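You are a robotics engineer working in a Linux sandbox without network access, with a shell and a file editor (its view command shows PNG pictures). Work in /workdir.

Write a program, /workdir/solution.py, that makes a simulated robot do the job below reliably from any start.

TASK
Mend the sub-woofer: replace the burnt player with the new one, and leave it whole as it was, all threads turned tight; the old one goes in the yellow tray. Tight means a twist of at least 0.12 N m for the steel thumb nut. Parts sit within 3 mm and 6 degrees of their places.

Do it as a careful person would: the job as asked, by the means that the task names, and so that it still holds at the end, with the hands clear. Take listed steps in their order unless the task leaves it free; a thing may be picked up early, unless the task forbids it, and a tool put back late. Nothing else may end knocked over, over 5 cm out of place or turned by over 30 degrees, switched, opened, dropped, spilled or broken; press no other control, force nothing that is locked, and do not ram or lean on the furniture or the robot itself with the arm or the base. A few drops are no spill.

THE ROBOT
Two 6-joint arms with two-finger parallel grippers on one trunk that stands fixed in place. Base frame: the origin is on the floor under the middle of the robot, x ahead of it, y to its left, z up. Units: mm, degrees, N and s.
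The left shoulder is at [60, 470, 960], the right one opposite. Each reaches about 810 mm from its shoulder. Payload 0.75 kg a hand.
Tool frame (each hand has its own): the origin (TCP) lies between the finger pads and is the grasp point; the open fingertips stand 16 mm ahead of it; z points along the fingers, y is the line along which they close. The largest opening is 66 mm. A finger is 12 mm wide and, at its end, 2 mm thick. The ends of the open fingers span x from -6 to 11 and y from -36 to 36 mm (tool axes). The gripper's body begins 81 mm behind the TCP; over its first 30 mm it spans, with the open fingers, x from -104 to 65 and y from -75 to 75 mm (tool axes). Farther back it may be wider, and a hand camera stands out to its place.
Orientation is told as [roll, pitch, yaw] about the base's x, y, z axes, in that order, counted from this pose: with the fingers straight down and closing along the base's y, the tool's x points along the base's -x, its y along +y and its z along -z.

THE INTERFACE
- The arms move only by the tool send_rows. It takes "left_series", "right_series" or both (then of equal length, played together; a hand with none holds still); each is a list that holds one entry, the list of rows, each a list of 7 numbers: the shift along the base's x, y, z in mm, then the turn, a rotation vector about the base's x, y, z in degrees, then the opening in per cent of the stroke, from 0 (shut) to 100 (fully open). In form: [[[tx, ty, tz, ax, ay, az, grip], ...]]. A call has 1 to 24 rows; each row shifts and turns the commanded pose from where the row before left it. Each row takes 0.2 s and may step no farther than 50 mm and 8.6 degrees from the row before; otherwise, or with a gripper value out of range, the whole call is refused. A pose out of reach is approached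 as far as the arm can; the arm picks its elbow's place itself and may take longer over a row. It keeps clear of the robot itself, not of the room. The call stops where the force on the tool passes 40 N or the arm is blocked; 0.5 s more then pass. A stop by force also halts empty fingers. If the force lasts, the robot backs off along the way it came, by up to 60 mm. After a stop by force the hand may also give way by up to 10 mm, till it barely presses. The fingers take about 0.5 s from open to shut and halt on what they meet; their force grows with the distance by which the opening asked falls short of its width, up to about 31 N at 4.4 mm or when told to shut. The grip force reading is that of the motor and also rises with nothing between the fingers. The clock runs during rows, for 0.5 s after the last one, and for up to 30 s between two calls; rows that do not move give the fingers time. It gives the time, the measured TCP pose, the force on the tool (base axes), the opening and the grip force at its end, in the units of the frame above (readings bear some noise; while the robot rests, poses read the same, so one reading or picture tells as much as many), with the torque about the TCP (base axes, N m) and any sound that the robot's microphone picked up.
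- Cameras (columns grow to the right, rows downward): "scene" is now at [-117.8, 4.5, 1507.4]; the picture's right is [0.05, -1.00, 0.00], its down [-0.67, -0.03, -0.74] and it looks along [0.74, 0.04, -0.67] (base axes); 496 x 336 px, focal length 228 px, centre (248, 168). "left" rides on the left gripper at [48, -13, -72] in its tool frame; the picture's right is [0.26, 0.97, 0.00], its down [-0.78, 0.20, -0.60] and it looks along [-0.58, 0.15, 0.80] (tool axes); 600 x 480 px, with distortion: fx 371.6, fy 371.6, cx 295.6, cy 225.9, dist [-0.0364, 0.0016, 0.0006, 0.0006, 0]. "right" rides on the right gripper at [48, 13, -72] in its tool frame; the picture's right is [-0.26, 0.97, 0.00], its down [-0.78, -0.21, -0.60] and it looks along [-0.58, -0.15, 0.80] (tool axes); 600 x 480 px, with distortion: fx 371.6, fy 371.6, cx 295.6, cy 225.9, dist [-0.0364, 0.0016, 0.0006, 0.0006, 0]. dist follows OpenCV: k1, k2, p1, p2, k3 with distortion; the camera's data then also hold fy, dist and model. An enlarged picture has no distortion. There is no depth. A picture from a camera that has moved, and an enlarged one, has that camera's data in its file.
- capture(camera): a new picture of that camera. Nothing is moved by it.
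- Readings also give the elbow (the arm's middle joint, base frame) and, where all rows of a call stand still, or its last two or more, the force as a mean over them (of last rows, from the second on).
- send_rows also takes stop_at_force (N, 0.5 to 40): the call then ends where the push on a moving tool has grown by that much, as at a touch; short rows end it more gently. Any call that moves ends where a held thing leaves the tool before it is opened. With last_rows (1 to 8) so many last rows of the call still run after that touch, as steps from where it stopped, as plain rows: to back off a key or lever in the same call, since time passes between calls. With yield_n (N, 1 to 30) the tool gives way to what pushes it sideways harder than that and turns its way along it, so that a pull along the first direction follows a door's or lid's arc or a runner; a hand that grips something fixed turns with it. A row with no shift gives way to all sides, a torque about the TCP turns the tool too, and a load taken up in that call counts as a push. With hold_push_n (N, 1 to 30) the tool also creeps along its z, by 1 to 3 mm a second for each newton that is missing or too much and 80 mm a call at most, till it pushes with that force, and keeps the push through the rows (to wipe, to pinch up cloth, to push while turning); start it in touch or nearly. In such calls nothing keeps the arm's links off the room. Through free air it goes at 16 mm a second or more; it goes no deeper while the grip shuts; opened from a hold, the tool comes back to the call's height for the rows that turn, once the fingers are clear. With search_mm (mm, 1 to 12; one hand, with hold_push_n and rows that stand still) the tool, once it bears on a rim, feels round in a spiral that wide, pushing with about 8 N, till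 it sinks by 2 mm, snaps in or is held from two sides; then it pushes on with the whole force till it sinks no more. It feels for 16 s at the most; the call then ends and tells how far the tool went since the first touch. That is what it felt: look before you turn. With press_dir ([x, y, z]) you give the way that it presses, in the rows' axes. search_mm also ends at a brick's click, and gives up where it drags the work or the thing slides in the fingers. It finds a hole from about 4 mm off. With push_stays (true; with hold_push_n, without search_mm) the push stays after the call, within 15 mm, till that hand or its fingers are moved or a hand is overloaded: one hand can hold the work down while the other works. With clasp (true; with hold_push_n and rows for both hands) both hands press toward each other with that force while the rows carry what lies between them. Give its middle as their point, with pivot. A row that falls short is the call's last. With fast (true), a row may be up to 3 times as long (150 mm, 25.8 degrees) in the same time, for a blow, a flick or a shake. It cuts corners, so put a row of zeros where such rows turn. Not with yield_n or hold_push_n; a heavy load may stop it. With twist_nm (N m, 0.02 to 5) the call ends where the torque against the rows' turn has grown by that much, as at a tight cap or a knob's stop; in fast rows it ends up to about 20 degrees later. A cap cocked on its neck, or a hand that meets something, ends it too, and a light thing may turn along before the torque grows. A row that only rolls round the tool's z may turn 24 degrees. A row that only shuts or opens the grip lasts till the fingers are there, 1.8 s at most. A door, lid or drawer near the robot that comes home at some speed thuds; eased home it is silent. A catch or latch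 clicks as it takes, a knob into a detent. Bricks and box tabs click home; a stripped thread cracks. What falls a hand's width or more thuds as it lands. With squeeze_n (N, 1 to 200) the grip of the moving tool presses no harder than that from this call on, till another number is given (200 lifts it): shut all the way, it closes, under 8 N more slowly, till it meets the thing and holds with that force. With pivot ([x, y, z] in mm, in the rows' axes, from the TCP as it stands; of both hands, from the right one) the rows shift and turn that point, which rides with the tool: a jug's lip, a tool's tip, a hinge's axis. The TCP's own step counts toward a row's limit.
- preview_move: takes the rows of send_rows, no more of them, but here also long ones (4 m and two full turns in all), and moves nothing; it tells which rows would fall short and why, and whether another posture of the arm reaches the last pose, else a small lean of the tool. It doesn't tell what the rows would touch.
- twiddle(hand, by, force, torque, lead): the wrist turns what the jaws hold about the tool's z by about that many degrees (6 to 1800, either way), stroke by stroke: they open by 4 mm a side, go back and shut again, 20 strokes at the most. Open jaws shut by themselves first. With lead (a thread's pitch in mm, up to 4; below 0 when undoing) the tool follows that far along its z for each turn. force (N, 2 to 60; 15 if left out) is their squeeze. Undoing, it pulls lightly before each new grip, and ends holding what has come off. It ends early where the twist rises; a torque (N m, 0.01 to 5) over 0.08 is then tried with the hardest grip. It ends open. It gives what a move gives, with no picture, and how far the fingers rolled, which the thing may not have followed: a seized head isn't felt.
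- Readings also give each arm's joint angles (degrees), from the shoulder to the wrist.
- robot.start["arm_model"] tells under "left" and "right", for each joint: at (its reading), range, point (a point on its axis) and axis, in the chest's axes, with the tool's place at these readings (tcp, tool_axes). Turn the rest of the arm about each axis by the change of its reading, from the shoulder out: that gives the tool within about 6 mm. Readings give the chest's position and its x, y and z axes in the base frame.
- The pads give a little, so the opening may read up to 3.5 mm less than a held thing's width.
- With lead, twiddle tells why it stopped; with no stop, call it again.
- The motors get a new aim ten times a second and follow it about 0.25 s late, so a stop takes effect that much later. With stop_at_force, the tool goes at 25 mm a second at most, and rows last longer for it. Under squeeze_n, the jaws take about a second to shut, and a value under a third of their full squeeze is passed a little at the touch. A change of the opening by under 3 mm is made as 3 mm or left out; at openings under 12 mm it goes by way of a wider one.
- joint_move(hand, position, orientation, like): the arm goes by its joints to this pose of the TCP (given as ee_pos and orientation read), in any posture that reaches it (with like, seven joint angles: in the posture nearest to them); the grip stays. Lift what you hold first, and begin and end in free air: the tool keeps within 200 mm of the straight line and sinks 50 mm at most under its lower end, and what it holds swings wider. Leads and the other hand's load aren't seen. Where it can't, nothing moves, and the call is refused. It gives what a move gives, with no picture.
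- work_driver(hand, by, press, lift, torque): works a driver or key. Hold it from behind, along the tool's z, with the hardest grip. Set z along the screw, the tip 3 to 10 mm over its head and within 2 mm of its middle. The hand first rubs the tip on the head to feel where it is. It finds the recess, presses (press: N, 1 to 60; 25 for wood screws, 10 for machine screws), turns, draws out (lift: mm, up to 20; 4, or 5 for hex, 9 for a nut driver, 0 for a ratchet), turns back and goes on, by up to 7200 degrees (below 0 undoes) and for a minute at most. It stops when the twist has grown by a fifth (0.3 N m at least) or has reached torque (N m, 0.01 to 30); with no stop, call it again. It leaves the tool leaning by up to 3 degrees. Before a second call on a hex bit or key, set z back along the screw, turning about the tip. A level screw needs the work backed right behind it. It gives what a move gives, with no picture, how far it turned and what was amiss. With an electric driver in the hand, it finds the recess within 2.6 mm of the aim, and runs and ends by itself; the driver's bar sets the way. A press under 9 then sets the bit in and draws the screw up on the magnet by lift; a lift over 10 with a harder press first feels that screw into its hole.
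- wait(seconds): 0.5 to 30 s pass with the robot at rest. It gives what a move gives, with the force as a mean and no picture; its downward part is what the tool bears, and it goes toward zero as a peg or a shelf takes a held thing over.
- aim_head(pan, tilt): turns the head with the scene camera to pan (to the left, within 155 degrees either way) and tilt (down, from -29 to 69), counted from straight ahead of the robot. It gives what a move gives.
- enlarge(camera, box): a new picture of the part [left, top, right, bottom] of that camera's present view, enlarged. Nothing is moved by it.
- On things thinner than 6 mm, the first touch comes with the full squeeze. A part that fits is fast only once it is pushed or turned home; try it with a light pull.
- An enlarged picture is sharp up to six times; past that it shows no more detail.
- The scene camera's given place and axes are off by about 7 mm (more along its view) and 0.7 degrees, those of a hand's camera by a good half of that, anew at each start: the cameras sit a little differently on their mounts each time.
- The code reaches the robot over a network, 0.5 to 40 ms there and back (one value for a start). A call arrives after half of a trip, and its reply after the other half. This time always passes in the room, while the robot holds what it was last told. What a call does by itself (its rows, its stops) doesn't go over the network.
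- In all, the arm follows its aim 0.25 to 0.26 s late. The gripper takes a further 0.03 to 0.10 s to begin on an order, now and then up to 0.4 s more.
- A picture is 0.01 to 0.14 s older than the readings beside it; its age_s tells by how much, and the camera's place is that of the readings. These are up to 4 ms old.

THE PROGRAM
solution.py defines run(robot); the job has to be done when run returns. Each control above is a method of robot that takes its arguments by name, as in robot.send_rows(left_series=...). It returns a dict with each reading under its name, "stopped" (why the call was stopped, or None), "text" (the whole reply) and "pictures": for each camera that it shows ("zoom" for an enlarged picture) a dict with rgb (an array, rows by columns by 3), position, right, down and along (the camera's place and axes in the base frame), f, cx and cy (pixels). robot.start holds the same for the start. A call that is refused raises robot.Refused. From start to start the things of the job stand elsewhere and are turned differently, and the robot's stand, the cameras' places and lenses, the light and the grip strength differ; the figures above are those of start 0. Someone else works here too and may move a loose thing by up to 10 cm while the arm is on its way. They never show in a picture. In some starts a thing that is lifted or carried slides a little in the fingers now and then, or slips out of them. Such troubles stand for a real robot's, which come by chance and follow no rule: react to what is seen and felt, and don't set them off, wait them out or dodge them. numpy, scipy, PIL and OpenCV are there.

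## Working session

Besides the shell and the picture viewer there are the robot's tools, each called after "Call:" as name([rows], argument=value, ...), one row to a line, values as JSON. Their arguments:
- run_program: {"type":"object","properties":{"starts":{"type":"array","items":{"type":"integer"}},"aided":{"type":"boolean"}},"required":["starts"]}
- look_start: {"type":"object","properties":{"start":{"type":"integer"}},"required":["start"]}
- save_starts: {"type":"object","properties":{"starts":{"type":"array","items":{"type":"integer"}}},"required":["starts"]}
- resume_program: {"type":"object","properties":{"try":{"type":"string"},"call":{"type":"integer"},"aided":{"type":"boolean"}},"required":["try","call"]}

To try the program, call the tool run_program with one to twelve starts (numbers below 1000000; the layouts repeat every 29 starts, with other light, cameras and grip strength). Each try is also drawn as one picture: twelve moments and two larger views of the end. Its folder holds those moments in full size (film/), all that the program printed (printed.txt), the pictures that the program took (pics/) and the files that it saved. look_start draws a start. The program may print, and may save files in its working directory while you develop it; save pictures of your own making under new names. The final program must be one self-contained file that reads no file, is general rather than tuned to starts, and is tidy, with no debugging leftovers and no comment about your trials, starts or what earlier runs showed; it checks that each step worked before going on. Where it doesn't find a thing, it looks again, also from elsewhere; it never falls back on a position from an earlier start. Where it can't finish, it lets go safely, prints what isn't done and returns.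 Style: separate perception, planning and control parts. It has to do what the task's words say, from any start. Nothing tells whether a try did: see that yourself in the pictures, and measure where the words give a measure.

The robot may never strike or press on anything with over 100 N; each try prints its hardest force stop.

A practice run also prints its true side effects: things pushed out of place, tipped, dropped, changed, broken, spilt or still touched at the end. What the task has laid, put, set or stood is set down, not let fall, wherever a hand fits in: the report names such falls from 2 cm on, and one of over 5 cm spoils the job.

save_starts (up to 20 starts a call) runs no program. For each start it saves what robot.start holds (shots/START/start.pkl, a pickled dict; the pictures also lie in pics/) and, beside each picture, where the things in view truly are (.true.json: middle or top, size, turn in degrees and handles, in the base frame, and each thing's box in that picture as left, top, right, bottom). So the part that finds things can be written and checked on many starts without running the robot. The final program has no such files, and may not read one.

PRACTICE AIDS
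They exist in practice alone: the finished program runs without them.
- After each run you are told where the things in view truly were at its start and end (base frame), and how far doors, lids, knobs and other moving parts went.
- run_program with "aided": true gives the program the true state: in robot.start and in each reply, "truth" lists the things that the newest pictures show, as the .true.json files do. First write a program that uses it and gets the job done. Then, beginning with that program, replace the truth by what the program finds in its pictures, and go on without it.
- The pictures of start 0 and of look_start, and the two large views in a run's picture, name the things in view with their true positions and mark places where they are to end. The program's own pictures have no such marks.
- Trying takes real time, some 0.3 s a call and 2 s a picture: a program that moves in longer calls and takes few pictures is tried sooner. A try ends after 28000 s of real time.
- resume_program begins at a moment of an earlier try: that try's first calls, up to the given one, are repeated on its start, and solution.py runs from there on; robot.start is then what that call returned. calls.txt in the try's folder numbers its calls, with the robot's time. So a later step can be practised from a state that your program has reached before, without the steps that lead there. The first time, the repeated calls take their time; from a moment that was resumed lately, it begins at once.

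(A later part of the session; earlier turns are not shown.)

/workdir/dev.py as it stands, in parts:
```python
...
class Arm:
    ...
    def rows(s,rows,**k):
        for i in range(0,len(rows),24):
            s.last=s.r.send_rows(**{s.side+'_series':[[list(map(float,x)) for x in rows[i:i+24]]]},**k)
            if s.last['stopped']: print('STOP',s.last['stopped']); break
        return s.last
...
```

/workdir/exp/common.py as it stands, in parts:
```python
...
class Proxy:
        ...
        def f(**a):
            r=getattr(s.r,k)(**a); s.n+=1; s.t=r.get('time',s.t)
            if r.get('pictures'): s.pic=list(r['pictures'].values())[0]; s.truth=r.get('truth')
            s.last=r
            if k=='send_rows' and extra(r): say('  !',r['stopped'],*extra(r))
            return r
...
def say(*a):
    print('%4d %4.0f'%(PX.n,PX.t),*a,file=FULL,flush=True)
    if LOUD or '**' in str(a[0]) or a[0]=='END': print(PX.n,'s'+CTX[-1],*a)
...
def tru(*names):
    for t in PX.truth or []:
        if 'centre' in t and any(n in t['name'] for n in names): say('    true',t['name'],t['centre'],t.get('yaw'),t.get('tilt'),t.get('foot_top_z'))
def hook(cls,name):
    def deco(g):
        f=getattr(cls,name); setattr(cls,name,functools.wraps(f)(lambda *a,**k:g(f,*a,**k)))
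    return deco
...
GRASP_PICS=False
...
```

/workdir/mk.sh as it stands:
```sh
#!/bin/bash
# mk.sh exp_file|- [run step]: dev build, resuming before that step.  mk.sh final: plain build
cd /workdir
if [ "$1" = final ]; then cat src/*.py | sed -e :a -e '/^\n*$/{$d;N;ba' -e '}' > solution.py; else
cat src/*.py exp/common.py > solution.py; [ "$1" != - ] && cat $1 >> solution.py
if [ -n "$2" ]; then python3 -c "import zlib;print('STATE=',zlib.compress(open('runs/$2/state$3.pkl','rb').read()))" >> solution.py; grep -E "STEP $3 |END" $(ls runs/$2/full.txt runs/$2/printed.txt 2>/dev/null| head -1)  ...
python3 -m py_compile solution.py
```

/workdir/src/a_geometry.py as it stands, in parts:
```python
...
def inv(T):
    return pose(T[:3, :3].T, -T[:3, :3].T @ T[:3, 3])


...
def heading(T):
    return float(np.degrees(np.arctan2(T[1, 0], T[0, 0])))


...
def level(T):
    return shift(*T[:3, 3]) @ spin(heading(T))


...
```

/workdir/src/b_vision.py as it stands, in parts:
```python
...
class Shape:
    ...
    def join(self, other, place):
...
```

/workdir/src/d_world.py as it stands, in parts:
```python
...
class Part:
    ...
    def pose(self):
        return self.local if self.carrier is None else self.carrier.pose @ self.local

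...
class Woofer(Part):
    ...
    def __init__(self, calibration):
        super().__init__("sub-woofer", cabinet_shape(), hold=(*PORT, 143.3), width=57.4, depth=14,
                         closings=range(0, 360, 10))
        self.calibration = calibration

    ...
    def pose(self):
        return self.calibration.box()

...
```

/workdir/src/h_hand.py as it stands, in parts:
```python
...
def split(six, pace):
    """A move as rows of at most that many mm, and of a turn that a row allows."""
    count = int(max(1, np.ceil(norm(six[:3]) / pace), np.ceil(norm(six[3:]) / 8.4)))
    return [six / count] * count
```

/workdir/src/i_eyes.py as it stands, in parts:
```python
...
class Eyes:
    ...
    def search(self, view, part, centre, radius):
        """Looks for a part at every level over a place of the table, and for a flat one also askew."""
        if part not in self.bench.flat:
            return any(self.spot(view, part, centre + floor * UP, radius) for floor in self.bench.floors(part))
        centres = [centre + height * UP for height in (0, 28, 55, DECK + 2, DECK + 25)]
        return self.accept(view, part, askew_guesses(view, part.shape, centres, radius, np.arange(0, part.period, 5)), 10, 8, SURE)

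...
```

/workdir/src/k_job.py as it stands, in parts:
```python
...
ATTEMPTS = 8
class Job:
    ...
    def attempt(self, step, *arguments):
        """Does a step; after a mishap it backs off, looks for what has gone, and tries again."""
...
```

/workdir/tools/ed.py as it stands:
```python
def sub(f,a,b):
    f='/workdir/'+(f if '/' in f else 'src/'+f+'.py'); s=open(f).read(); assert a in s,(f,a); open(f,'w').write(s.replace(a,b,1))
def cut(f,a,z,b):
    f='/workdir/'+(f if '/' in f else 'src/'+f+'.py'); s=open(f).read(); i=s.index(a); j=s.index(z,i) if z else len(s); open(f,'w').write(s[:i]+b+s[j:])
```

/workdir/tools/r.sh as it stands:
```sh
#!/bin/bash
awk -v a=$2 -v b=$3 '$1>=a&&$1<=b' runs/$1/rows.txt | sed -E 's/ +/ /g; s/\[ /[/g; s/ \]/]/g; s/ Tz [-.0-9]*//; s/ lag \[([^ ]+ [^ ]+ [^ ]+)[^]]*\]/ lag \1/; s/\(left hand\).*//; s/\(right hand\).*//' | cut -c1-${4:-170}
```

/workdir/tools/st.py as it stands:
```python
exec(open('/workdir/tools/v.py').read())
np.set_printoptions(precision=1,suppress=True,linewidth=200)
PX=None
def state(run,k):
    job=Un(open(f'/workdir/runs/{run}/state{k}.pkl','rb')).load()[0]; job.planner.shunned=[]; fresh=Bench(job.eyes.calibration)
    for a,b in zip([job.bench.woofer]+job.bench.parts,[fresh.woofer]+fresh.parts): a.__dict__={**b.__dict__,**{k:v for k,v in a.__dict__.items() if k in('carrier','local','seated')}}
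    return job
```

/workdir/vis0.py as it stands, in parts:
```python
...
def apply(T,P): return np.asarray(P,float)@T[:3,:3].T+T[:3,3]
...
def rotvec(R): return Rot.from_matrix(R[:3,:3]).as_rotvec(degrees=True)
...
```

```bash
cd /workdir; python3 - <<'E'
exec(open('tools/ed.py').read())
sub('d_world','''width=57.4, depth=14,
''','''width=57.4,
''')
E
cat > exp/pa.py <<'E'
STOP=6; GRASP_PICS=False; ATTEMPTS=4
def after(job):
    for n in range(3):
        CTX.append('16'); say('STEP on'); job.attempt(job.push_on,job.bench.panel,(12,0,32)); tru('panel')
        if n<2: CTX.append('5'); say('STEP off'); job.attempt(job.park,job.bench.panel)
    print('cycles done')
@hook(Eyes,'check_load')
def _(f,s,h,p,held,**k):
    r=f(s,h,p,held,**k); T=h.pose@r
    if p is s.bench.panel: say('   believed',apply(T,(0,0,20)),'%.1f'%(heading(T)-90),rotvec(inv(level(T))@T)[:2]); tru('panel')
    return r
_run=run
def run(robot):
    _run(robot); raise RuntimeError('dev')
E
./mk.sh exp/pa.py; (python3 tools/dry.py $(cut -d' ' -f1-15 /tmp/all29.txt) > /tmp/d1.txt 2>&1 &  python3 tools/dry.py $(cut -d' ' -f16-29 /tmp/all29.txt) > /tmp/d2.txt 2>&1; wait); cat /tmp/d1.txt /tmp/d2.txt | sed -E 's/burnt.*new p:[^ ]* //' | cut -c1-150
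```

```text
l 054_start87 slide [-75.  60.] l30 sl57 face :l10/0 face :l10/0 slide [ 78. -54.] l30 sl-35
l 055_start146 slide [-95. 110.] r30 sl31 face :l10/0 face :l10/0 slide [  98. -104.] r30 sl-109
l 054_start89 slide [-70.  45.] l19 sl55 face :l10/0 face :l10/0 slide [ 73. -39.] l19 sl-24
l 053_start90 face :l0/0 face :l0/0
l 052_start62 slide [-70.  55.] l19 sl56 face :l0/0 face :l0/0 slide [ 73. -49.] l19 sl-29
l 055_start121 slide [-70.  55.] l19 sl49 face :l0/0 face :l0/0 slide [ 73. -49.] l19 sl-35
l 055_start122 slide [-40.  30.] l10 sl53 face :l10/0 face :l10/0 slide [ 43. -24.] l10 sl5
l 054_start94 face :l10/0 face :l10/0
l 052_start66 slide [-85.  50.] l30 sl56 face :l10/0 face :l10/0 slide [ 88. -44.] l30 sl-36
l 051_start67 slide [-75.  45.] l19 sl55 face :l10/0 face :l10/0 slide [ 78. -39.] l19 sl-27
l 055_start126 slide [-60.  60.] l19 sl53 face :l0/0 face :l0/0 slide [ 63. -54.] l19 sl-28
l 053_start98 new p:l0/0 slide [-60.  30.] l19 sl60 face :l10/0 face :l10/0 slide [ 64. -24.] l19 sl-2
l 053_start99 new p:l0/0 slide [-30.  40.] l10 sl49 face :l10/0 face :l10/0 slide [ 33. -34.] l10 sl1
l 055_start129 new p:l10/0 slide [-65. 100.] l30 sl49 face :l0/0 face :l0/0 slide [ 68. -94.] l30 sl-65
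l 053_start101 slide [-80.  55.] l30 sl62 face :l0/0 face :l0/0 slide [ 83. -49.] l30 sl-31
l 052_start73 slide [-75.  50.] l19 sl55 face :l10/0 face :l10/0 slide [ 78. -44.] l19 sl-30
l 055_start132 slide [-65.  60.] l19 sl52 face :l0/0 face :l0/0 slide [ 68. -54.] l19 sl-32
l 054_start104 face :l10/0 face :l10/0
l 055_start134 slide [-70. 105.] l30 sl49 face :l0/0 face :l0/0 slide [ 73. -99.] l30 sl-72
l 052_start77 slide [-80.  45.] l19 sl55 face :l10/0 face :l10/0 slide [ 83. -39.] l19 sl-31
l 055_start136 slide [-75.  55.] l19 sl56 face :l0/0 face :l0/0 slide [ 78. -49.] l19 sl-32
l 055_start137 slide [-90.  90.] l30 sl50 face :l0/0 face :l0/0 slide [ 93. -84.] l30 sl-72
l 055_start138 slide [-85.  90.] l30 sl49 face :l0/0 face :l0/0 slide [ 88. -84.] l30 sl-70
l 053_start81 slide [-75.  45.] l19 sl55 face :l0/0 face :l0/0 slide [ 78. -39.] l19 sl-27
l 055_start140 face :l10/0 face :l10/0
l 054_start112 slide [-55.  35.] l19 sl60 face :l10/0 face :l10/0 slide [ 58. -29.] l19 sl-1
l 055_start142 slide [-65.  60.] l19 sl58 face :l0/0 face :l0/0 slide [ 68. -54.] l19 sl-27
l 053_start85 slide [-40.  35.] l10 sl54 face :l10/0 face :l10/0 slide [ 43. -29.] l10 sl3
l 053_start86 slide [-75.  60.] l30 sl57 face :l10/0 face :l10/0 slide [ 78. -54.] l30 sl-35
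```

Call:
run_program(starts=[3017,3028,3016,3019,3023,3026,3029,3033,3034,3037,3040,3043], aided=true)

```text
start 3017: the program crashed; ended at 913 s after 640 calls; force stops 0; side effects: sub cabinet was pushed out of place; picture: runs/063_start3017/film.png
truly, at the start (base frame, mm): new player middle [567.0, -189.0, 756.0], turned 73.0 degrees; clamp frame middle [415.0, -88.0, 861.0], turned -90.0 degrees; sub-woofer face panel middle [445.0, -50.0, 870.0], turned -90.0 degrees; black control knob middle [369.0, -12.0, 890.0], turned -90.0 degrees; black control knob middle [405.0, -12.0, 890.0], turned -90.0 degrees; black control knob middle [441.0, -12.0, 890.0], turned -90.0 degrees; burnt player middle [415.0, -88.0, 866.0], turned -90.0 degrees; yellow tray top [404.0, -205.0, 744.0], turned 178.0 degrees; small sub-woofer middle [445.0, -50.0, 817.0], turned -90.0 degrees; yellow tray middle [404.0, -205.0, 751.0], turned 178.0 degrees; rear right speaker middle [525.0, 325.0, 792.0], turned -90.0 degrees; sub-woofer leaflet middle [716.0, 114.0, 873.0], turned -101.0 degrees
truly, at the end (base frame, mm): new player middle [567.0, -189.0, 756.0], turned 73.0 degrees; clamp frame middle [344.0, -16.0, 861.0], turned -85.0 degrees; sub-woofer face panel middle [371.0, 24.0, 870.0], turned -85.0 degrees; black control knob middle [517.0, 170.0, 747.0], turned -106.0 degrees; black control knob middle [547.0, 201.0, 747.0], turned -16.0 degrees; black control knob middle [497.0, 190.0, 747.0], turned -96.0 degrees; burnt player middle [344.0, -16.0, 866.0], turned -85.0 degrees; yellow tray top [404.0, -205.0, 744.0], turned 178.0 degrees; small sub-woofer middle [371.0, 24.0, 817.0], turned -85.0 degrees; yellow tray middle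 [404.0, -205.0, 751.0], turned 178.0 degrees; sub-woofer leaflet middle [716.0, 114.0, 873.0], turned -101.0 degrees; rear right speaker middle [525.0, 325.0, 792.0], turned -90.0 degrees; front right speaker middle [525.0, 420.0, 792.0], turned -90.0 degrees
257 sx END
cycles done
Traceback (most recent call last):
  File "solution.py", line 2494, in run
    _run(robot); raise RuntimeError('dev')
                 ^^^^^^^^^^^^^^^^^^^^^^^^^
RuntimeError: dev

start 3028: the program crashed; ended at 1570 s after 1142 calls; force stops 0; side effects: none; picture: runs/063_start3028/film.png
truly, at the start (base frame, mm): new player middle [308.0, 212.0, 756.0], turned 142.0 degrees; clamp frame middle [365.0, 12.0, 861.0], turned -90.0 degrees; sub-woofer face panel middle [395.0, 50.0, 870.0], turned -90.0 degrees; black control knob middle [319.0, 88.0, 890.0], turned -90.0 degrees; black control knob middle [355.0, 88.0, 890.0], turned -90.0 degrees; black control knob middle [391.0, 88.0, 890.0], turned -90.0 degrees; burnt player middle [365.0, 12.0, 866.0], turned -90.0 degrees; yellow tray top [373.0, -155.0, 744.0], turned -142.0 degrees; small sub-woofer middle [395.0, 50.0, 817.0], turned -90.0 degrees; yellow tray middle [373.0, -155.0, 751.0], turned -142.0 degrees; rear right speaker middle [475.0, 425.0, 792.0], turned -90.0 degrees
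truly, at the end (base frame, mm): new player middle [298.0, 458.0, 756.0], turned -90.0 degrees; clamp frame middle [378.0, 17.0, 861.0], turned -97.0 degrees; sub-woofer face panel middle [409.0, 50.0, 874.0], turned -98.0 degrees; black control knob middle [339.0, 379.0, 747.0], turned -113.0 degrees; black control knob middle [520.0, 243.0, 747.0], turned -172.0 degrees; burnt player middle [378.0, 17.0, 866.0], turned -97.0 degrees; yellow tray top [373.0, -155.0, 744.0], turned -142.0 degrees; small sub-woofer middle [412.0, 52.0, 817.0], turned -97.0 degrees; yellow tray middle [373.0, -155.0, 751.0], turned -142.0 degrees; sub-woofer leaflet middle [687.0, 248.0, 873.0], turned -95.0 degrees; rear right speaker middle [475.0, 425.0, 792.0], turned -90.0 degrees
327 sx END
345 s16   ** MISHAP the face panel is not where it was expected ['come_down', 'follow', 'send']
Trying again: the face panel is not where it was expected.
578 s16   ** MISHAP the face panel does not go home ['after', 'attempt', 'push_on']
Trying again: the face panel does not go home.
755 s5   ** MISHAP the face panel does not come off ['lay', 'bring', 'unplug']
Trying again: the face panel does not come off.
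776 s5   ** MISHAP the sub-woofer is not where it was expected ['grasp', 'confirm', 'sight']
Trying again: the sub-woofer is not where it was expected.
961 s16   ** MISHAP the face panel does not go home ['after', 'attempt', 'push_on']
Trying again: the face panel does not go home.
1055 s16   ** MISHAP the face panel does not go into its place ['attempt', 'push_on', 'mate']
Trying again: the face panel does not go into its place.
1135 s16   ** MISHAP the face panel does not go home ['after', 'attempt', 'push_on']
Trying again: the face panel does not go home.
<run_path>.NoRoom: no way was found to move the face panel

Traceback (most recent call last):
  File "solution.py", line 2494, in run
    _run(robot); raise RuntimeError('dev')
                 ^^^^^^^^^^^^^^^^^^^^^^^^^
RuntimeError: dev

start 3016: the program crashed; ended at 848 s after 623 calls; force stops 0; side effects: sub cabinet was pushed out of place; picture: runs/063_start3016/film.png
truly, at the start (base frame, mm): new player middle [597.0, -63.0, 756.0], turned 128.0 degrees; sub-woofer face panel middle [495.0, 100.0, 870.0], turned -90.0 degrees; black control knob middle [419.0, 138.0, 890.0], turned -90.0 degrees; black control knob middle [455.0, 138.0, 890.0], turned -90.0 degrees; black control knob middle [491.0, 138.0, 890.0], turned -90.0 degrees; burnt player middle [465.0, 62.0, 866.0], turned -90.0 degrees; yellow tray top [383.0, -103.0, 744.0], turned 105.0 degrees; small sub-woofer middle [495.0, 100.0, 817.0], turned -90.0 degrees; yellow tray middle [383.0, -103.0, 751.0], turned 105.0 degrees
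truly, at the end (base frame, mm): new player middle [597.0, -63.0, 756.0], turned 128.0 degrees; clamp frame middle [401.0, 111.0, 861.0], turned -87.0 degrees; sub-woofer face panel middle [428.0, 151.0, 870.0], turned -88.0 degrees; burnt player middle [400.0, 112.0, 866.0], turned -87.0 degrees; yellow tray top [383.0, -103.0, 744.0], turned 105.0 degrees; small sub-woofer middle [428.0, 151.0, 817.0], turned -87.0 degrees; yellow tray middle [383.0, -103.0, 751.0], turned 105.0 degrees; sub-woofer leaflet middle [759.0, 217.0, 873.0], turned -98.0 degrees; rear right speaker middle [575.0, 475.0, 792.0], turned -90.0 degrees
291 sx END
cycles done
Traceback (most recent call last):
  File "solution.py", line 2494, in run
    _run(robot); raise RuntimeError('dev')
                 ^^^^^^^^^^^^^^^^^^^^^^^^^
RuntimeError: dev

start 3019: the program crashed; ended at 839 s after 630 calls; force stops 0; side effects: none; picture: runs/063_start3019/film.png
truly, at the start (base frame, mm): new player middle [504.0, 4.0, 756.0], turned -113.0 degrees; clamp frame middle [365.0, 112.0, 861.0], turned -90.0 degrees; sub-woofer face panel middle [395.0, 150.0, 870.0], turned -90.0 degrees; black control knob middle [319.0, 188.0, 890.0], turned -90.0 degrees; black control knob middle [355.0, 188.0, 890.0], turned -90.0 degrees; black control knob middle [391.0, 188.0, 890.0], turned -90.0 degrees; burnt player middle [365.0, 112.0, 866.0], turned -90.0 degrees; yellow tray top [325.0, -16.0, 744.0], turned -100.0 degrees; yellow tray middle [325.0, -16.0, 751.0], turned -100.0 degrees; small sub-woofer middle [395.0, 150.0, 817.0], turned -90.0 degrees; rear right speaker middle [475.0, 525.0, 792.0], turned -90.0 degrees
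truly, at the end (base frame, mm): new player middle [504.0, 4.0, 756.0], turned -113.0 degrees; clamp frame middle [382.0, 104.0, 861.0], turned -96.0 degrees; sub-woofer face panel middle [416.0, 138.0, 870.0], turned -95.0 degrees; black control knob middle [556.0, 378.0, 747.0], turned -61.0 degrees; burnt player middle [383.0, 104.0, 866.0], turned -96.0 degrees; yellow tray top [325.0, -16.0, 744.0], turned -100.0 degrees; small sub-woofer middle [416.0, 138.0, 817.0], turned -96.0 degrees; yellow tray middle [325.0, -16.0, 751.0], turned -100.0 degrees; sub-woofer leaflet middle [702.0, 342.0, 873.0], turned -89.0 degrees; rear right speaker middle [475.0, 525.0, 792.0], turned -90.0 degrees
265 sx END
cycles done
Traceback (most recent call last):
  File "solution.py", line 2494, in run
    _run(robot); raise RuntimeError('dev')
                 ^^^^^^^^^^^^^^^^^^^^^^^^^
RuntimeError: dev

start 3023: the program crashed; ended at 898 s after 653 calls; force stops 0; side effects: none; picture: runs/063_start3023/film.png
truly, at the start (base frame, mm): new player middle [362.0, -96.0, 756.0], turned -117.0 degrees; clamp frame middle [365.0, 112.0, 861.0], turned -90.0 degrees; sub-woofer face panel middle [395.0, 150.0, 870.0], turned -90.0 degrees; black control knob middle [319.0, 188.0, 890.0], turned -90.0 degrees; black control knob middle [355.0, 188.0, 890.0], turned -90.0 degrees; black control knob middle [391.0, 188.0, 890.0], turned -90.0 degrees; burnt player middle [365.0, 112.0, 866.0], turned -90.0 degrees; yellow tray top [332.0, 7.0, 744.0], turned -9.0 degrees; small sub-woofer middle [395.0, 150.0, 817.0], turned -90.0 degrees; yellow tray middle [332.0, 7.0, 751.0], turned -9.0 degrees; rear right speaker middle [475.0, 525.0, 792.0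], turned -90.0 degrees; sub-woofer leaflet middle [684.0, 343.0, 873.0], turned -86.0 degrees; front right speaker middle [475.0, 620.0, 792.0], turned -90.0 degrees
truly, at the end (base frame, mm): new player middle [362.0, -96.0, 756.0], turned -117.0 degrees; sub-woofer face panel middle [425.0, 135.0, 870.0], turned -98.0 degrees; black control knob middle [296.0, 453.0, 747.0], turned -91.0 degrees; burnt player middle [390.0, 102.0, 866.0], turned -98.0 degrees; yellow tray top [332.0, 7.0, 744.0], turned -9.0 degrees; small sub-woofer middle [425.0, 135.0, 817.0], turned -98.0 degrees; yellow tray middle [332.0, 7.0, 751.0], turned -9.0 degrees; sub-woofer leaflet middle [684.0, 343.0, 873.0], turned -86.0 degrees; rear right speaker middle [475.0, 525.0, 792.0], turned -90.0 degrees
276 sx END
586 s5   ** MISHAP the face panel is not where it was expected ['come_down', 'follow', 'send']
Trying again: the face panel is not where it was expected.
cycles done
Traceback (most recent call last):
  File "solution.py", line 2494, in run
    _run(robot); raise RuntimeError('dev')
                 ^^^^^^^^^^^^^^^^^^^^^^^^^
RuntimeError: dev

start 3026: the program crashed; ended at 1071 s after 770 calls; force stops 1, the hardest at 40 N; side effects: none; picture: runs/063_start3026/film.png
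truly, at the start (base frame, mm): new player middle [605.0, -58.0, 756.0], turned -8.0 degrees; sub-woofer face panel middle [445.0, 50.0, 870.0], turned -90.0 degrees; black control knob middle [369.0, 88.0, 890.0], turned -90.0 degrees; black control knob middle [405.0, 88.0, 890.0], turned -90.0 degrees; black control knob middle [441.0, 88.0, 890.0], turned -90.0 degrees; burnt player middle [415.0, 12.0, 866.0], turned -90.0 degrees; yellow tray top [382.0, -148.0, 744.0], turned 13.0 degrees; small sub-woofer middle [445.0, 50.0, 817.0], turned -90.0 degrees; yellow tray middle [382.0, -148.0, 751.0], turned 13.0 degrees; rear right speaker middle [525.0, 425.0, 792.0], turned -90.0 degrees
truly, at the end (base frame, mm): new player middle [605.0, -58.0, 756.0], turned -8.0 degrees; clamp frame middle [382.0, 47.0, 861.0], turned -97.0 degrees; sub-woofer face panel middle [417.0, 82.0, 870.0], turned -97.0 degrees; black control knob middle [463.0, 287.0, 747.0], turned -115.0 degrees; black control knob middle [508.0, 272.0, 747.0], turned -76.0 degrees; black control knob middle [553.0, 242.0, 747.0], turned -88.0 degrees; burnt player middle [382.0, 47.0, 866.0], turned -97.0 degrees; yellow tray top [382.0, -148.0, 744.0], turned 13.0 degrees; small sub-woofer middle [417.0, 82.0, 817.0], turned -97.0 degrees; yellow tray middle [382.0, -148.0, 751.0], turned 13.0 degrees; sub-woofer leaflet middle [755.0, 212.0, 873.0], turned -93.0 degrees; rear right speaker middle [525.0, 425.0, 792.0], turned -90.0 degrees
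277 sx END
444 s16   ** MISHAP the face panel is not where it was expected ['rise', 'follow', 'send']
Trying again: the face panel is not where it was expected.
544 s5   ** MISHAP stopped in row 2 (left hand): the force on the tool passed its limit at 40 N (the readings are from after the stop); the commanded pose is now the measured one ['pull', 'inch', 'send']
Trying again: stopped in row 2 (left hand): the force on the tool passed its limit at 40 N (the readings are from after the stop); the commanded pose is now the measured one.
616 s5   ** MISHAP the face panel does not come off ['lay', 'bring', 'unplug']
Trying again: the face panel does not come off.
cycles done
Traceback (most recent call last):
  File "solution.py", line 2494, in run
    _run(robot); raise RuntimeError('dev')
                 ^^^^^^^^^^^^^^^^^^^^^^^^^
RuntimeError: dev

start 3029: the program crashed; ended at 869 s after 632 calls; force stops 0; side effects: sub cabinet was pushed out of place; picture: runs/063_start3029/film.png
truly, at the start (base frame, mm): new player middle [313.0, 151.0, 756.0], turned 76.0 degrees; sub-woofer face panel middle [445.0, 0.0, 870.0], turned -90.0 degrees; black control knob middle [369.0, 38.0, 890.0], turned -90.0 degrees; black control knob middle [405.0, 38.0, 890.0], turned -90.0 degrees; burnt player middle [415.0, -38.0, 866.0], turned -90.0 degrees; yellow tray top [355.0, -202.0, 744.0], turned 134.0 degrees; small sub-woofer middle [445.0, 0.0, 817.0], turned -90.0 degrees; yellow tray middle [355.0, -202.0, 751.0], turned 134.0 degrees; rear right speaker middle [525.0, 375.0, 792.0], turned -90.0 degrees; front right speaker middle [525.0, 470.0, 792.0], turned -90.0 degrees
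truly, at the end (base frame, mm): new player middle [503.0, 255.0, 756.0], turned 119.0 degrees; clamp frame middle [375.0, 22.0, 861.0], turned -84.0 degrees; sub-woofer face panel middle [398.0, 61.0, 874.0], turned -85.0 degrees; black control knob middle [571.0, 209.0, 747.0], turned -108.0 degrees; black control knob middle [359.0, 423.0, 747.0], turned -138.0 degrees; burnt player middle [375.0, 22.0, 866.0], turned -84.0 degrees; yellow tray top [355.0, -202.0, 744.0], turned 134.0 degrees; small sub-woofer middle [400.0, 63.0, 817.0], turned -84.0 degrees; sub-woofer leaflet middle [728.0, 108.0, 873.0], turned -78.0 degrees; rear right speaker middle [525.0, 375.0, 792.0], turned -90.0 degrees; yellow tray middle [355.0, -202.0, 751.0], turned 134.0 degrees; front right speaker middle [525.0, 470.0, 792.0], turned -90.0 degrees
338 s5   ** MISHAP the face panel is not where it was expected ['rise', 'follow', 'send']
Trying again: the face panel is not where it was expected.
375 sx END
605 s16   ** MISHAP the face panel does not go home ['after', 'attempt', 'push_on']
Trying again: the face panel does not go home.
614 s16   ** MISHAP the sub-woofer is not where it was expected ['grasp', 'confirm', 'sight']
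Trying again: the sub-woofer is not where it was expected.
623 s16   ** MISHAP the sub-woofer is not where it was expected ['grasp', 'confirm', 'sight']
Trying again: the sub-woofer is not where it was expected.
632 s16   ** MISHAP the sub-woofer is not where it was expected ['grasp', 'confirm', 'sight']
<run_path>.Lost: the sub-woofer is not where it was expected

Traceback (most recent call last):
  File "solution.py", line 2494, in run
    _run(robot); raise RuntimeError('dev')
                 ^^^^^^^^^^^^^^^^^^^^^^^^^
RuntimeError: dev

start 3033: the program crashed; ended at 805 s after 590 calls; force stops 0; side effects: none; picture: runs/063_start3033/film.png
truly, at the start (base frame, mm): new player middle [301.0, 18.0, 756.0], turned -92.0 degrees; clamp frame middle [365.0, 112.0, 861.0], turned -90.0 degrees; sub-woofer face panel middle [395.0, 150.0, 870.0], turned -90.0 degrees; black control knob middle [319.0, 188.0, 890.0], turned -90.0 degrees; black control knob middle [355.0, 188.0, 890.0], turned -90.0 degrees; burnt player middle [365.0, 112.0, 866.0], turned -90.0 degrees; yellow tray top [361.0, -67.0, 744.0], turned 3.0 degrees; yellow tray middle [361.0, -67.0, 751.0], turned 3.0 degrees; small sub-woofer middle [395.0, 150.0, 817.0], turned -90.0 degrees; rear right speaker middle [475.0, 525.0, 792.0], turned -90.0 degrees; sub-woofer leaflet middle [682.0, 285.0, 873.0], turned -82.0 degrees; front right speaker middle [475.0, 620.0, 792.0], turned -90.0 degrees
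truly, at the end (base frame, mm): new player middle [301.0, 18.0, 756.0], turned -92.0 degrees; clamp frame middle [381.0, 105.0, 861.0], turned -95.0 degrees; sub-woofer face panel middle [414.0, 140.0, 870.0], turned -95.0 degrees; black control knob middle [537.0, 318.0, 747.0], turned -120.0 degrees; black control knob middle [340.0, 453.0, 747.0], turned -150.0 degrees; burnt player middle [381.0, 105.0, 866.0], turned -95.0 degrees; yellow tray top [361.0, -67.0, 744.0], turned 3.0 degrees; small sub-woofer middle [414.0, 140.0, 817.0], turned -95.0 degrees; yellow tray middle [361.0, -67.0, 751.0], turned 3.0 degrees; sub-woofer leaflet middle [682.0, 285.0, 873.0], turned -82.0 degrees; rear right speaker middle [475.0, 525.0, 792.0], turned -90.0 degrees
242 sx END
cycles done
Traceback (most recent call last):
  File "solution.py", line 2494, in run
    _run(robot); raise RuntimeError('dev')
                 ^^^^^^^^^^^^^^^^^^^^^^^^^
RuntimeError: dev

start 3034: the program crashed; ended at 984 s after 719 calls; force stops 0; side effects: sub cabinet was pushed out of place; picture: runs/063_start3034/film.png
truly, at the start (base frame, mm): new player middle [550.0, -161.0, 756.0], turned -137.0 degrees; sub-woofer face panel middle [445.0, 0.0, 870.0], turned -90.0 degrees; black control knob middle [369.0, 38.0, 890.0], turned -90.0 degrees; black control knob middle [405.0, 38.0, 890.0], turned -90.0 degrees; black control knob middle [441.0, 38.0, 890.0], turned -90.0 degrees; burnt player middle [415.0, -38.0, 866.0], turned -90.0 degrees; yellow tray top [340.0, -204.0, 744.0], turned -88.0 degrees; small sub-woofer middle [445.0, 0.0, 817.0], turned -90.0 degrees; yellow tray middle [340.0, -204.0, 751.0], turned -88.0 degrees
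truly, at the end (base frame, mm): new player middle [550.0, -161.0, 756.0], turned -137.0 degrees; clamp frame middle [384.0, 19.0, 861.0], turned -80.0 degrees; sub-woofer face panel middle [406.0, 62.0, 870.0], turned -81.0 degrees; black control knob middle [547.0, 233.0, 747.0], turned -101.0 degrees; black control knob middle [318.0, 428.0, 747.0], turned -100.0 degrees; burnt player middle [383.0, 19.0, 866.0], turned -80.0 degrees; yellow tray top [340.0, -204.0, 744.0], turned -88.0 degrees; small sub-woofer middle [406.0, 62.0, 817.0], turned -80.0 degrees; yellow tray middle [340.0, -204.0, 751.0], turned -88.0 degrees; sub-woofer leaflet middle [735.0, 138.0, 873.0], turned -86.0 degrees; rear right speaker middle [525.0, 375.0, 792.0], turned -90.0 degrees; front right speaker middle [525.0, 470.0, 792.0], turned -90.0 degrees
76 s1   ** MISHAP stopped in row 2 (left hand): the held thing left the tool; the commanded pose is now the measured one ['slide', 'drag', 'send']
Trying again: stopped in row 2 (left hand): the held thing left the tool; the commanded pose is now the measured one.
336 sx END
cycles done
Traceback (most recent call last):
  File "solution.py", line 2494, in run
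    _run(robot); raise RuntimeError('dev')
                 ^^^^^^^^^^^^^^^^^^^^^^^^^
RuntimeError: dev

start 3037: the program crashed; ended at 911 s after 665 calls; force stops 0; side effects: sub cabinet was pushed out of place; picture: runs/063_start3037/film.png
truly, at the start (base frame, mm): new player middle [482.0, -175.0, 756.0], turned -75.0 degrees; sub-woofer face panel middle [445.0, 0.0, 870.0], turned -90.0 degrees; black control knob middle [369.0, 38.0, 890.0], turned -90.0 degrees; black control knob middle [405.0, 38.0, 890.0], turned -90.0 degrees; black control knob middle [441.0, 38.0, 890.0], turned -90.0 degrees; burnt player middle [415.0, -38.0, 866.0], turned -90.0 degrees; yellow tray top [353.0, -197.0, 744.0], turned -102.0 degrees; small sub-woofer middle [445.0, 0.0, 817.0], turned -90.0 degrees; yellow tray middle [353.0, -197.0, 751.0], turned -102.0 degrees; sub-woofer leaflet middle [706.0, 97.0, 873.0], turned -96.0 degrees; rear right speaker middle [525.0, 375.0, 792.0], turned -90.0 degrees
truly, at the end (base frame, mm): new player middle [482.0, -175.0, 756.0], turned -75.0 degrees; clamp frame middle [362.0, 11.0, 861.0], turned -88.0 degrees; sub-woofer face panel middle [389.0, 51.0, 870.0], turned -88.0 degrees; black control knob middle [499.0, 233.0, 747.0], turned -78.0 degrees; black control knob middle [547.0, 231.0, 747.0], turned -107.0 degrees; black control knob middle [546.0, 186.0, 747.0], turned -110.0 degrees; burnt player middle [361.0, 12.0, 866.0], turned -88.0 degrees; yellow tray top [353.0, -197.0, 744.0], turned -102.0 degrees; small sub-woofer middle [389.0, 51.0, 817.0], turned -88.0 degrees; yellow tray middle [353.0, -197.0, 751.0], turned -102.0 degrees; sub-woofer leaflet middle [706.0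, 97.0, 873.0], turned -96.0 degrees; rear right speaker middle [525.0, 375.0, 792.0], turned -90.0 degrees
270 sx END
cycles done
Traceback (most recent call last):
  File "solution.py", line 2494, in run
    _run(robot); raise RuntimeError('dev')
                 ^^^^^^^^^^^^^^^^^^^^^^^^^
RuntimeError: dev

start 3040: the program crashed; ended at 956 s after 704 calls; force stops 0; side effects: none; picture: runs/063_start3040/film.png
truly, at the start (base frame, mm): new player middle [500.0, -54.0, 756.0], turned 35.0 degrees; clamp frame middle [365.0, 62.0, 861.0], turned -90.0 degrees; sub-woofer face panel middle [395.0, 100.0, 870.0], turned -90.0 degrees; black control knob middle [319.0, 138.0, 890.0], turned -90.0 degrees; black control knob middle [355.0, 138.0, 890.0], turned -90.0 degrees; black control knob middle [391.0, 138.0, 890.0], turned -90.0 degrees; burnt player middle [365.0, 62.0, 866.0], turned -90.0 degrees; yellow tray top [340.0, -92.0, 744.0], turned 93.0 degrees; small sub-woofer middle [395.0, 100.0, 817.0], turned -90.0 degrees; yellow tray middle [340.0, -92.0, 751.0], turned 93.0 degrees
truly, at the end (base frame, mm): new player middle [500.0, -54.0, 756.0], turned 35.0 degrees; clamp frame middle [377.0, 52.0, 861.0], turned -95.0 degrees; sub-woofer face panel middle [410.0, 87.0, 870.0], turned -95.0 degrees; black control knob middle [345.0, 408.0, 747.0], turned -120.0 degrees; black control knob middle [325.0, 453.0, 747.0], turned -151.0 degrees; black control knob middle [296.0, 409.0, 747.0], turned -90.0 degrees; burnt player middle [377.0, 52.0, 866.0], turned -96.0 degrees; yellow tray top [340.0, -92.0, 744.0], turned 93.0 degrees; small sub-woofer middle [410.0, 87.0, 817.0], turned -95.0 degrees; yellow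 tray middle [340.0, -92.0, 751.0], turned 93.0 degrees; sub-woofer leaflet middle [689.0, 334.0, 873.0], turned -83.0 degrees; rear right speaker middle [475.0, 475.0, 792.0], turned -90.0 degrees
246 sx END
310 s16   ** MISHAP the face panel does not go home ['after', 'attempt', 'push_on']
Trying again: the face panel does not go home.
cycles done
Traceback (most recent call last):
  File "solution.py", line 2494, in run
    _run(robot); raise RuntimeError('dev')
                 ^^^^^^^^^^^^^^^^^^^^^^^^^
RuntimeError: dev

start 3043: the program crashed; ended at 812 s after 601 calls; force stops 0; side effects: none; picture: runs/063_start3043/film.png
truly, at the start (base frame, mm): new player middle [542.0, -111.0, 756.0], turned 73.0 degrees; clamp frame middle [415.0, 62.0, 861.0], turned -90.0 degrees; sub-woofer face panel middle [445.0, 100.0, 870.0], turned -90.0 degrees; black control knob middle [369.0, 138.0, 890.0], turned -90.0 degrees; black control knob middle [405.0, 138.0, 890.0], turned -90.0 degrees; black control knob middle [441.0, 138.0, 890.0], turned -90.0 degrees; burnt player middle [415.0, 62.0, 866.0], turned -90.0 degrees; yellow tray top [407.0, -73.0, 744.0], turned -117.0 degrees; yellow tray middle [407.0, -73.0, 751.0], turned -117.0 degrees; small sub-woofer middle [445.0, 100.0, 817.0], turned -90.0 degrees
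truly, at the end (base frame, mm): new player middle [542.0, -111.0, 756.0], turned 73.0 degrees; sub-woofer face panel middle [414.0, 126.0, 870.0], turned -91.0 degrees; burnt player middle [384.0, 88.0, 866.0], turned -91.0 degrees; yellow tray top [407.0, -73.0, 744.0], turned -117.0 degrees; small sub-woofer middle [414.0, 126.0, 817.0], turned -91.0 degrees; yellow tray middle [407.0, -73.0, 751.0], turned -117.0 degrees; sub-woofer leaflet middle [725.0, 258.0, 873.0], turned -91.0 degrees; rear right speaker middle [525.0, 475.0, 792.0], turned -90.0 degrees
252 sx END
cycles done
Traceback (most recent call last):
  File "solution.py", line 2494, in run
    _run(robot); raise RuntimeError('dev')
                 ^^^^^^^^^^^^^^^^^^^^^^^^^
RuntimeError: dev
```

```bash
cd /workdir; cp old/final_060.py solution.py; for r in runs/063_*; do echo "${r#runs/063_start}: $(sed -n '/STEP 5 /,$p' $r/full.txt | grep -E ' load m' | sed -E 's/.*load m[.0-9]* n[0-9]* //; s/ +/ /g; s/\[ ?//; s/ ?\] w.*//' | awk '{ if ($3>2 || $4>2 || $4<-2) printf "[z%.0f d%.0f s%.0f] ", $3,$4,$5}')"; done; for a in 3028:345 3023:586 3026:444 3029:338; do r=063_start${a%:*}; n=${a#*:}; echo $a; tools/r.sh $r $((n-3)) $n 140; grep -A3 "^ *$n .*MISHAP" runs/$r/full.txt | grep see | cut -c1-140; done
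```

```text
3016: [z1 d5 s1] [z2 d6 s1] [z1 d3 s2] 
3017: [z0 d4 s2] [z0 d4 s0] [z1 d4 s3] [z-0 d5 s3] [z1 d3 s-1] 
3019: [z1 d3 s1] [z0 d2 s0] [z1 d2 s1] [z1 d4 s2] 
3023: [z1 d3 s1] [z1 d8 s6] 
3026: [z1 d5 s3] [z1 d4 s2] [z3 d1 s2] 
3028: [z1 d3 s2] [z1 d6 s4] [z-6 d3 s1] [z1 d6 s1] [z-3 d4 s1] [z-2 d9 s2] [z-2 d9 s2] [z-2 d8 s0] [z-2 d11 s1] 
3029: [z1 d2 s-2] [z0 d4 s4] [z1 d3 s-2] 
3033: [z1 d3 s2] [z1 d3 s2] [z1 d3 s2] 
3034: [z-0 d5 s5] [z0 d3 s3] [z0 d7 s4] 
3037: [z0 d3 s2] [z1 d3 s2] [z0 d5 s2] 
3040: [z1 d5 s3] [z-3 d4 s1] [z3 d1 s0] [z2 d-0 s-1] 
3043: [z0 d2 s0] [z1 d3 s3] 
3028:345
342 493.8 l 2 [1.8 -0.5 3. -0.3 -0.6 0.1] tip [100.9 180.9 17.2] F [5.9 -2.9 -5.7] w 21.0 lag 2.2 0. 10.8
343 494.7 l 2 [-0.5 0.6 3. -0.1 -0.1 0.] tip [101. 180.9 19.4] F [6.2 -3. -7.1] w 21.0 lag 1.6 0.6 11.6
344 496.1 l 4 [0. -0. 15.8 -0. -0. 0.] tip [99. 181.4 33.1] F [2.4 -1.2 -7.] w 21.0 lag 3.7 0.4 13.7
345 497.9 l 23 [7. -181.9 119.7 1.5 2. -3.1] tip [100.3 180.8 107.9] F [-2.8 0.7 0.2] w 0.0 lag 0. 0. 0. stopped in row 4 
 352  507   see face panel 0.76 [  1.5  -0.  -93.9   0.6] tilt [0. 0.] box [  7.4 180.5   0.2]
 356  520   see face panel 0.76 [ 0.1 -0.3 -0.2 -0.1]
3023:586
583 790.5 l 2 [-0.3 0.5 3. -0.2 -0.2 0.] tip [106.5 -13.9 138.4] F [9.2 -7.9 -5.2] w 20.3 lag 9.5 2.5 32.
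584 791.4 l 2 [-0.3 0.5 3. -0.2 -0.2 0.] tip [110.7 -10.1 148.3] F [4.2 -3.5 -4.2] w 20.3 lag 4.9 -0.4 25.2
585 792.8 l 4 [-3.4 2.8 15. 1.1 1.4 -0.1] tip [107.4 -7.4 162.1] F [2.4 -1.6 -6.9] w 20.3 lag 4. -0.5 26.3
586 798.4 l 24 [-20.7 197.6 -142.7 5.3 7.2 0.6] tip [66.2 186.2 46.1] F [1.5 -0.3 2.6] w 0.0 lag 0. 0. 0. stopped in row 24 
 593  809   see face panel 0.87 [  6.2   4.4 -32.6   6.8] tilt [0. 0.] box [-22.4 196.1  -0.3]
3026:444
441 618.6 l 2 [3.3 -0.2 3. -0.1 -0.7 0.] tip [-64.8 318.2 18.1] F [4.3 -1.1 -3.5] w 21.4 lag 5.1 -0.1 6.8
442 619.5 l 2 [1.1 -0. 3. -0. -0.4 0.] tip [-63.1 317.5 21.4] F [5.3 -1.3 -3.4] w 21.4 lag 4.6 0.6 6.5
443 620.4 l 2 [-1.4 0.7 3. 0. 0.1 -0.] tip [-63.1 317.5 24.8] F [6. -0.7 -4.1] w 21.4 lag 3.1 1.3 6.
444 621.8 l 4 [-2.9 0.6 15. 0.1 0.6 -0.] tip [-71.2 317.9 38.1] F [2.4 -0.3 -3.1] w 6.4 lag 5.6 -0.2 6.8
 451  632   see face panel 0.83 [  2.6   4.2 -21.3  -1.4] tilt [0. 0.] box [-72.5 227.9   0.3]
 455  645   see face panel 0.86 [ 0.   0.  -0.1  0.1]
3029:338
335 469.4 l 2 [0.2 0.3 3. -0.3 -0.3 0.] tip [99.3 -23.9 140.8] F [7.9 -8.2 -6.3] w 20.5 lag 9.4 1. 32.8
336 470.3 l 2 [-0.1 0.6 3. -0.1 -0.2 0.] tip [99.3 -24. 141.2] F [5.5 -6.2 -7.9] w 20.5 lag 9.3 1.8 35.4
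337 471.2 l 2 [0.2 0.3 3. -0.3 -0.3 0.] tip [105.7 -22.7 154.9] F [6.2 -5.9 -3.5] w 20.5 lag 4. -0.9 24.6
338 473.1 l 4 [-4.2 3.9 15. 1.5 1.6 -0.1] tip [104.3 -18.8 171.9] F [-3.4 2.7 -1.5] w 0.0 lag 0. 0. 0. stopped in row 4 
 344  480   see face panel 0.78 [ -0.7   3.  -30.6  -2. ] tilt [5.7 2.4] box [ 11.4  -5.  120.5]
 346  480   see new player 0.69 [-0.  0.  0.  0.]
```

```bash
cd /workdir; awk '$1>=545&&$1<=620' runs/063_start3029/full.txt | cut -c1-150; echo; awk '$1>=255&&$1<=380' runs/063_start3040/full.txt | cut -c1-150
```

```text
 546  758   pull (5, 16, 8) True Fmin -6.1 w 21.1
 547  759   leg left stance [0. 0. 0.] lean 20 20.0 [398.9  65. ] 7 True
 550  768   load m0.66 n131 [-0.4 -1.   0.7  2.9 -2.1 -1.6] w 20.4
 550  768    believed [400.   68.6 915.4] -82.7 [-1.3  3.8]
 550  768     true sub-woofer face panel [401.0, 67.0, 916.0] -83.0 4 [887.0, 944.0]
 554  777   settle 4 [ 0.7 -0.1  0.4] [-0.2 -0.1  0.2] slack 61
 561  784   sink left 0.1 xy [-0.7  0.6] F [ 2.8 -0.6  8.7]
 578  800   press False F [ 7.2 -4.8 30.7] dz -0.7 strain -51
 584  809   sight m0.68 n718 [-0.2 -2.7 -2.6 -2.1]
 588  817   sink left 3.0 xy [ 0.1 -0.3] F [-0.9  2.1  8.1]
 604  832   press False F [ 3.9 -1.6 37.1] dz -0.3 strain -40
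 605  834   ** MISHAP the face panel does not go home ['after', 'attempt', 'push_on']
 612  839   see new player 0.69 [ 1.9  0.8 -2.3  0.1]
 612  839   leg left stance [0. 0. 0.] lean 20 20.0 [340. 275.] 95 True
 614  843   ** MISHAP the sub-woofer is not where it was expected ['grasp', 'confirm', 'sight']
 614  843   sight m0.35 n211 [0. 0. 0. 0.]

 256  370   settle 4 [ 1.1 -1.2  0.1] [-0.3 -1.1 -0.1] slack 169
 258  371   load m0.62 n128 [-0.3  0.3 -0.3  0.4 -0.2  1.7] w 21.4
 258  371    believed [384.4 292.4 761. ] -91.7 [0.  0.8]
 258  371     true sub-woofer face panel [386.0, 292.0, 762.0] -92.0 1 [740.0, 784.0]
 263  376   pull (5, 16, 8) True Fmin -6.8 w 21.4
 264  377   leg left stance [0. 0. 0.] lean 20 20.0 [404.   92.7] -3 True
 266  382   load m0.71 n128 [ 0.1 -0.1 -0.   0.4 -0.1 -0.3] w 21.4
 266  382    believed [404.5  94.1 914.5] -92.7 [0.5 1. ]
 266  382     true sub-woofer face panel [407.0, 94.0, 915.0] -93.0 1 [892.0, 937.0]
 274  393   sink left 1.3 xy [-0.3  0.3] F [ 5.5 -2.5  9.4]
 288  406   press False F [ 7.  -4.5 27. ] dz -0.3 strain -41
 294  414   sight m0.66 n714 [-1.9 -1.9 -1.  -2. ]
 297  422   sink left 3.2 xy [0.2 0.6] F [ 0.9 -0.6  8.6]
 309  433   press False F [ 6.2 -5.8 33.3] dz -0.3 strain -31
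 310  435   ** MISHAP the face panel does not go home ['after', 'attempt', 'push_on']
 315  440   leg left stance [0. 0. 0.] lean 10 10.0 [400. 275.] -5 True
 322  450   load m0.50 n128 [-4.2  1.7 -0.1 -0.5 -0.6  1. ] w 21.1
 322  450    believed [403.2  89.1 869.8] -95.3 [-0.7 -0.7]
 322  450     true sub-woofer face panel [405.0, 90.0, 879.0] -95.0 0 [858.0, 899.0]
 329  457   pull (6, 34) True Fmin -6.4 w 20.5
 337  464   pull (np.float64(8.070228751924333), 16, np.float64(11.070228751924333)) True Fmin -5.9 w 20.5
 338  466   leg left stance [0. 0. 0.] lean 10 10.0 [400. 275.] -5 True
 340  471   load m0.62 n124 [ 3.6 -1.9 -3.   3.6  1.1 -0.8] w 20.5
 340  471    believed [396.2 283.1 795.4] -94.9 [1.4 4.3]
 340  471     true sub-woofer face panel [399.0, 282.0, 796.0] -95.0 4 [767.0, 825.0]
 344  477   sink left -0.5 xy [0.6 0.3] F [-5.6  3.   6.9]
 348  481   see face panel 0.50 [-0.4  0.2  1.   0.1]
 350  486   sight m0.73 n1083 [2.6 0.9 0.4 1.5]
 350  486   leg left stance [0. 0. 0.] lean 10 10.0 [403.4  93.2] -3 True
 352  489   see face panel 0.84 [ 0.8 -2.6  2.7  0.1]
 352  489   leg left stance [0. 0. 0.] lean 10 10.0 [403.4  93.2] -3 True
 354  495   see face panel 0.56 [-0.8  2.5 -2.3 -0.1]
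 359  506   settle 5 [ 0.1  0.2 -0.3] [0.  0.1 0.2] slack 138
 361  506   load m0.60 n131 [ 0.4 -0.3  0.9  1.5  0.1 -0.5] w 20.5
 361  506    believed [400.7 274.7 760.4] -94.7 [-0.1  0.9]
 361  506     true sub-woofer face panel [403.0, 273.0, 760.0] -94.0 0 [740.0, 780.0]
 367  512   pull (5, 16, 8) True Fmin -6.4 w 20.5
 368  513   leg left stance [0. 0. 0.] lean 10 10.0 [403.4  93.2] -3 True
 370  518   load m0.69 n127 [-0.1 -0.   0.4  0.5  0.2  0.1] w 20.5
 370  518    believed [403.5  96.6 913.3] -93.4 [0.8 1.3]
 370  518     true sub-woofer face panel [406.0, 94.0, 916.0] -93.0 1 [894.0, 937.0]
 376  532   settle 6 [-0.  -0.1 -0.6] [-0.4 -0.3  0. ] slack 32
```

```bash
cd /workdir; python3 - <<'E'
import glob,re,os
for r in sorted(glob.glob('runs/0[3-6][0-9]_*')):
    if not os.path.exists(r+'/full.txt') or r[5:8] in('048','050','062','063'): continue
    L=open(r+'/full.txt').read().splitlines(); R={l.split()[0]:l for l in open(r+'/rows.txt') if l.strip()}
    step=''
    for i,l in enumerate(L):
        if ' STEP ' in l: step=l.split()[3]
        if 'MISHAP' in l and ("'send']" in l or "'lift']" in l) and ('not where' in l or 'left the tool' in l):
            n=l.split()[0]; row=R.get(n,''); m=re.search(r' (\d+) \[(.*?)\] tip \[(.*?)\]',row); st=re.search(r'stopped in row (\d+)',row)
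            name=re.search(r'the (.*?) is not',l); nxt=[x for x in L[i+1:i+14] if ' see ' in x and 'False' not in x and name and name[1] in x][:1]
            print(r[5:].replace('_start',':'),'s'+step,name and name[1][:11],re.findall(r"'(\w+)'",l)[0],m and 'rows %s/%s'%(st and st[1],m[1]),m and 'tip '+' '.join('%.0f'%float(v) for v in m[3].split()),'->',re.sub(' +',' ',nxt[0].split('] ',1)[-1])[:50] if nxt else 'NOT SEEN')
E
```

```text
035:3 s5 None pull rows 2/2 tip 64 -5 164 -> NOT SEEN
038:10 s13 None pull rows 2/2 tip 29 -41 146 -> NOT SEEN
044:12 s11 clamp frame come_down rows 24/26 tip -30 -32 162 ->  547 990 see clamp frame 0.48 [ 33.8 -169.6 -119.1
044:16 s15 face panel come_down rows 4/28 tip -37 285 116 -> NOT SEEN
044:7 s11 clamp frame come_down rows 6/26 tip -45 171 152 ->  560 993 see clamp frame 0.76 [ -0.1 -0.1 -119. 0.
044:7 s15 face panel come_down rows 5/26 tip 55 188 137 -> 1062 1745 see face panel 0.83 [ 7.8 8. -105.3 7.6]
047:11 s5 face panel come_down rows 16/26 tip 57 175 137 ->  290 420 see face panel 0.84 [ 13.3 14.9 -106. -14
047:11 s5 face panel come_down rows 6/28 tip 70 173 151 ->  316 456 see face panel 0.84 [ 1.6 0.7 -118.8 -2.9
047:11 s15 face panel rise rows 4/4 tip 54 174 54 -> 1035 1680 see face panel 0.82 [ 2.2 0.4 -23.5 0. ]
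047:16 s5 face panel come_down rows 14/37 tip 8 176 212 -> NOT SEEN
047:19 s5 None pull rows 2/2 tip 64 -6 152 -> NOT SEEN
047:19 s8 clamp frame come_down rows 8/33 tip -16 48 178 ->  422 762 see clamp frame 0.53 [ 9.1 -39. -71.4 26.
047:3 s8 clamp frame come_down rows 13/25 tip 3 200 178 ->  405 751 see clamp frame 0.67 [ 5.2 -10.2 -149.6 -
051:59 s15 face panel come_down rows 3/8 tip 62 1 182 -> tilt [0. 0.] box [ -1.6 0.5 110.7]
051:70 s1 new player come_down rows 10/44 tip -99 412 135 ->  78 141 see new player 0.63 [ -2.5 -109.7 -119. -5
053:85 s11 clamp frame rise rows 4/4 tip 63 1 139 -> tilt [0. 0.] box [ 60.9 1.7 115.1]
053:90 s11 clamp frame sink rows 2/2 tip -28 -38 148 -> NOT SEEN
054:108 s5 face panel come_down rows 19/32 tip 37 276 198 -> tilt [ 0.1 -4.4] box [ 28.5 235.1 7.5]
054:108 s8 clamp frame come_down rows 5/15 tip 29 -10 182 -> tilt [3.2 5.7] box [-32.4 6.6 117.6]
054:92 s5 face panel come_down rows 11/33 tip 19 151 217 -> NOT SEEN
054:97 s16 face panel come_down rows 16/34 tip 5 175 220 -> tilt [0. 0.] box [-60.8 215.4 -1.2]
061:2015 s5 face panel come_down rows 8/24 tip 54 157 217 -> NOT SEEN
```

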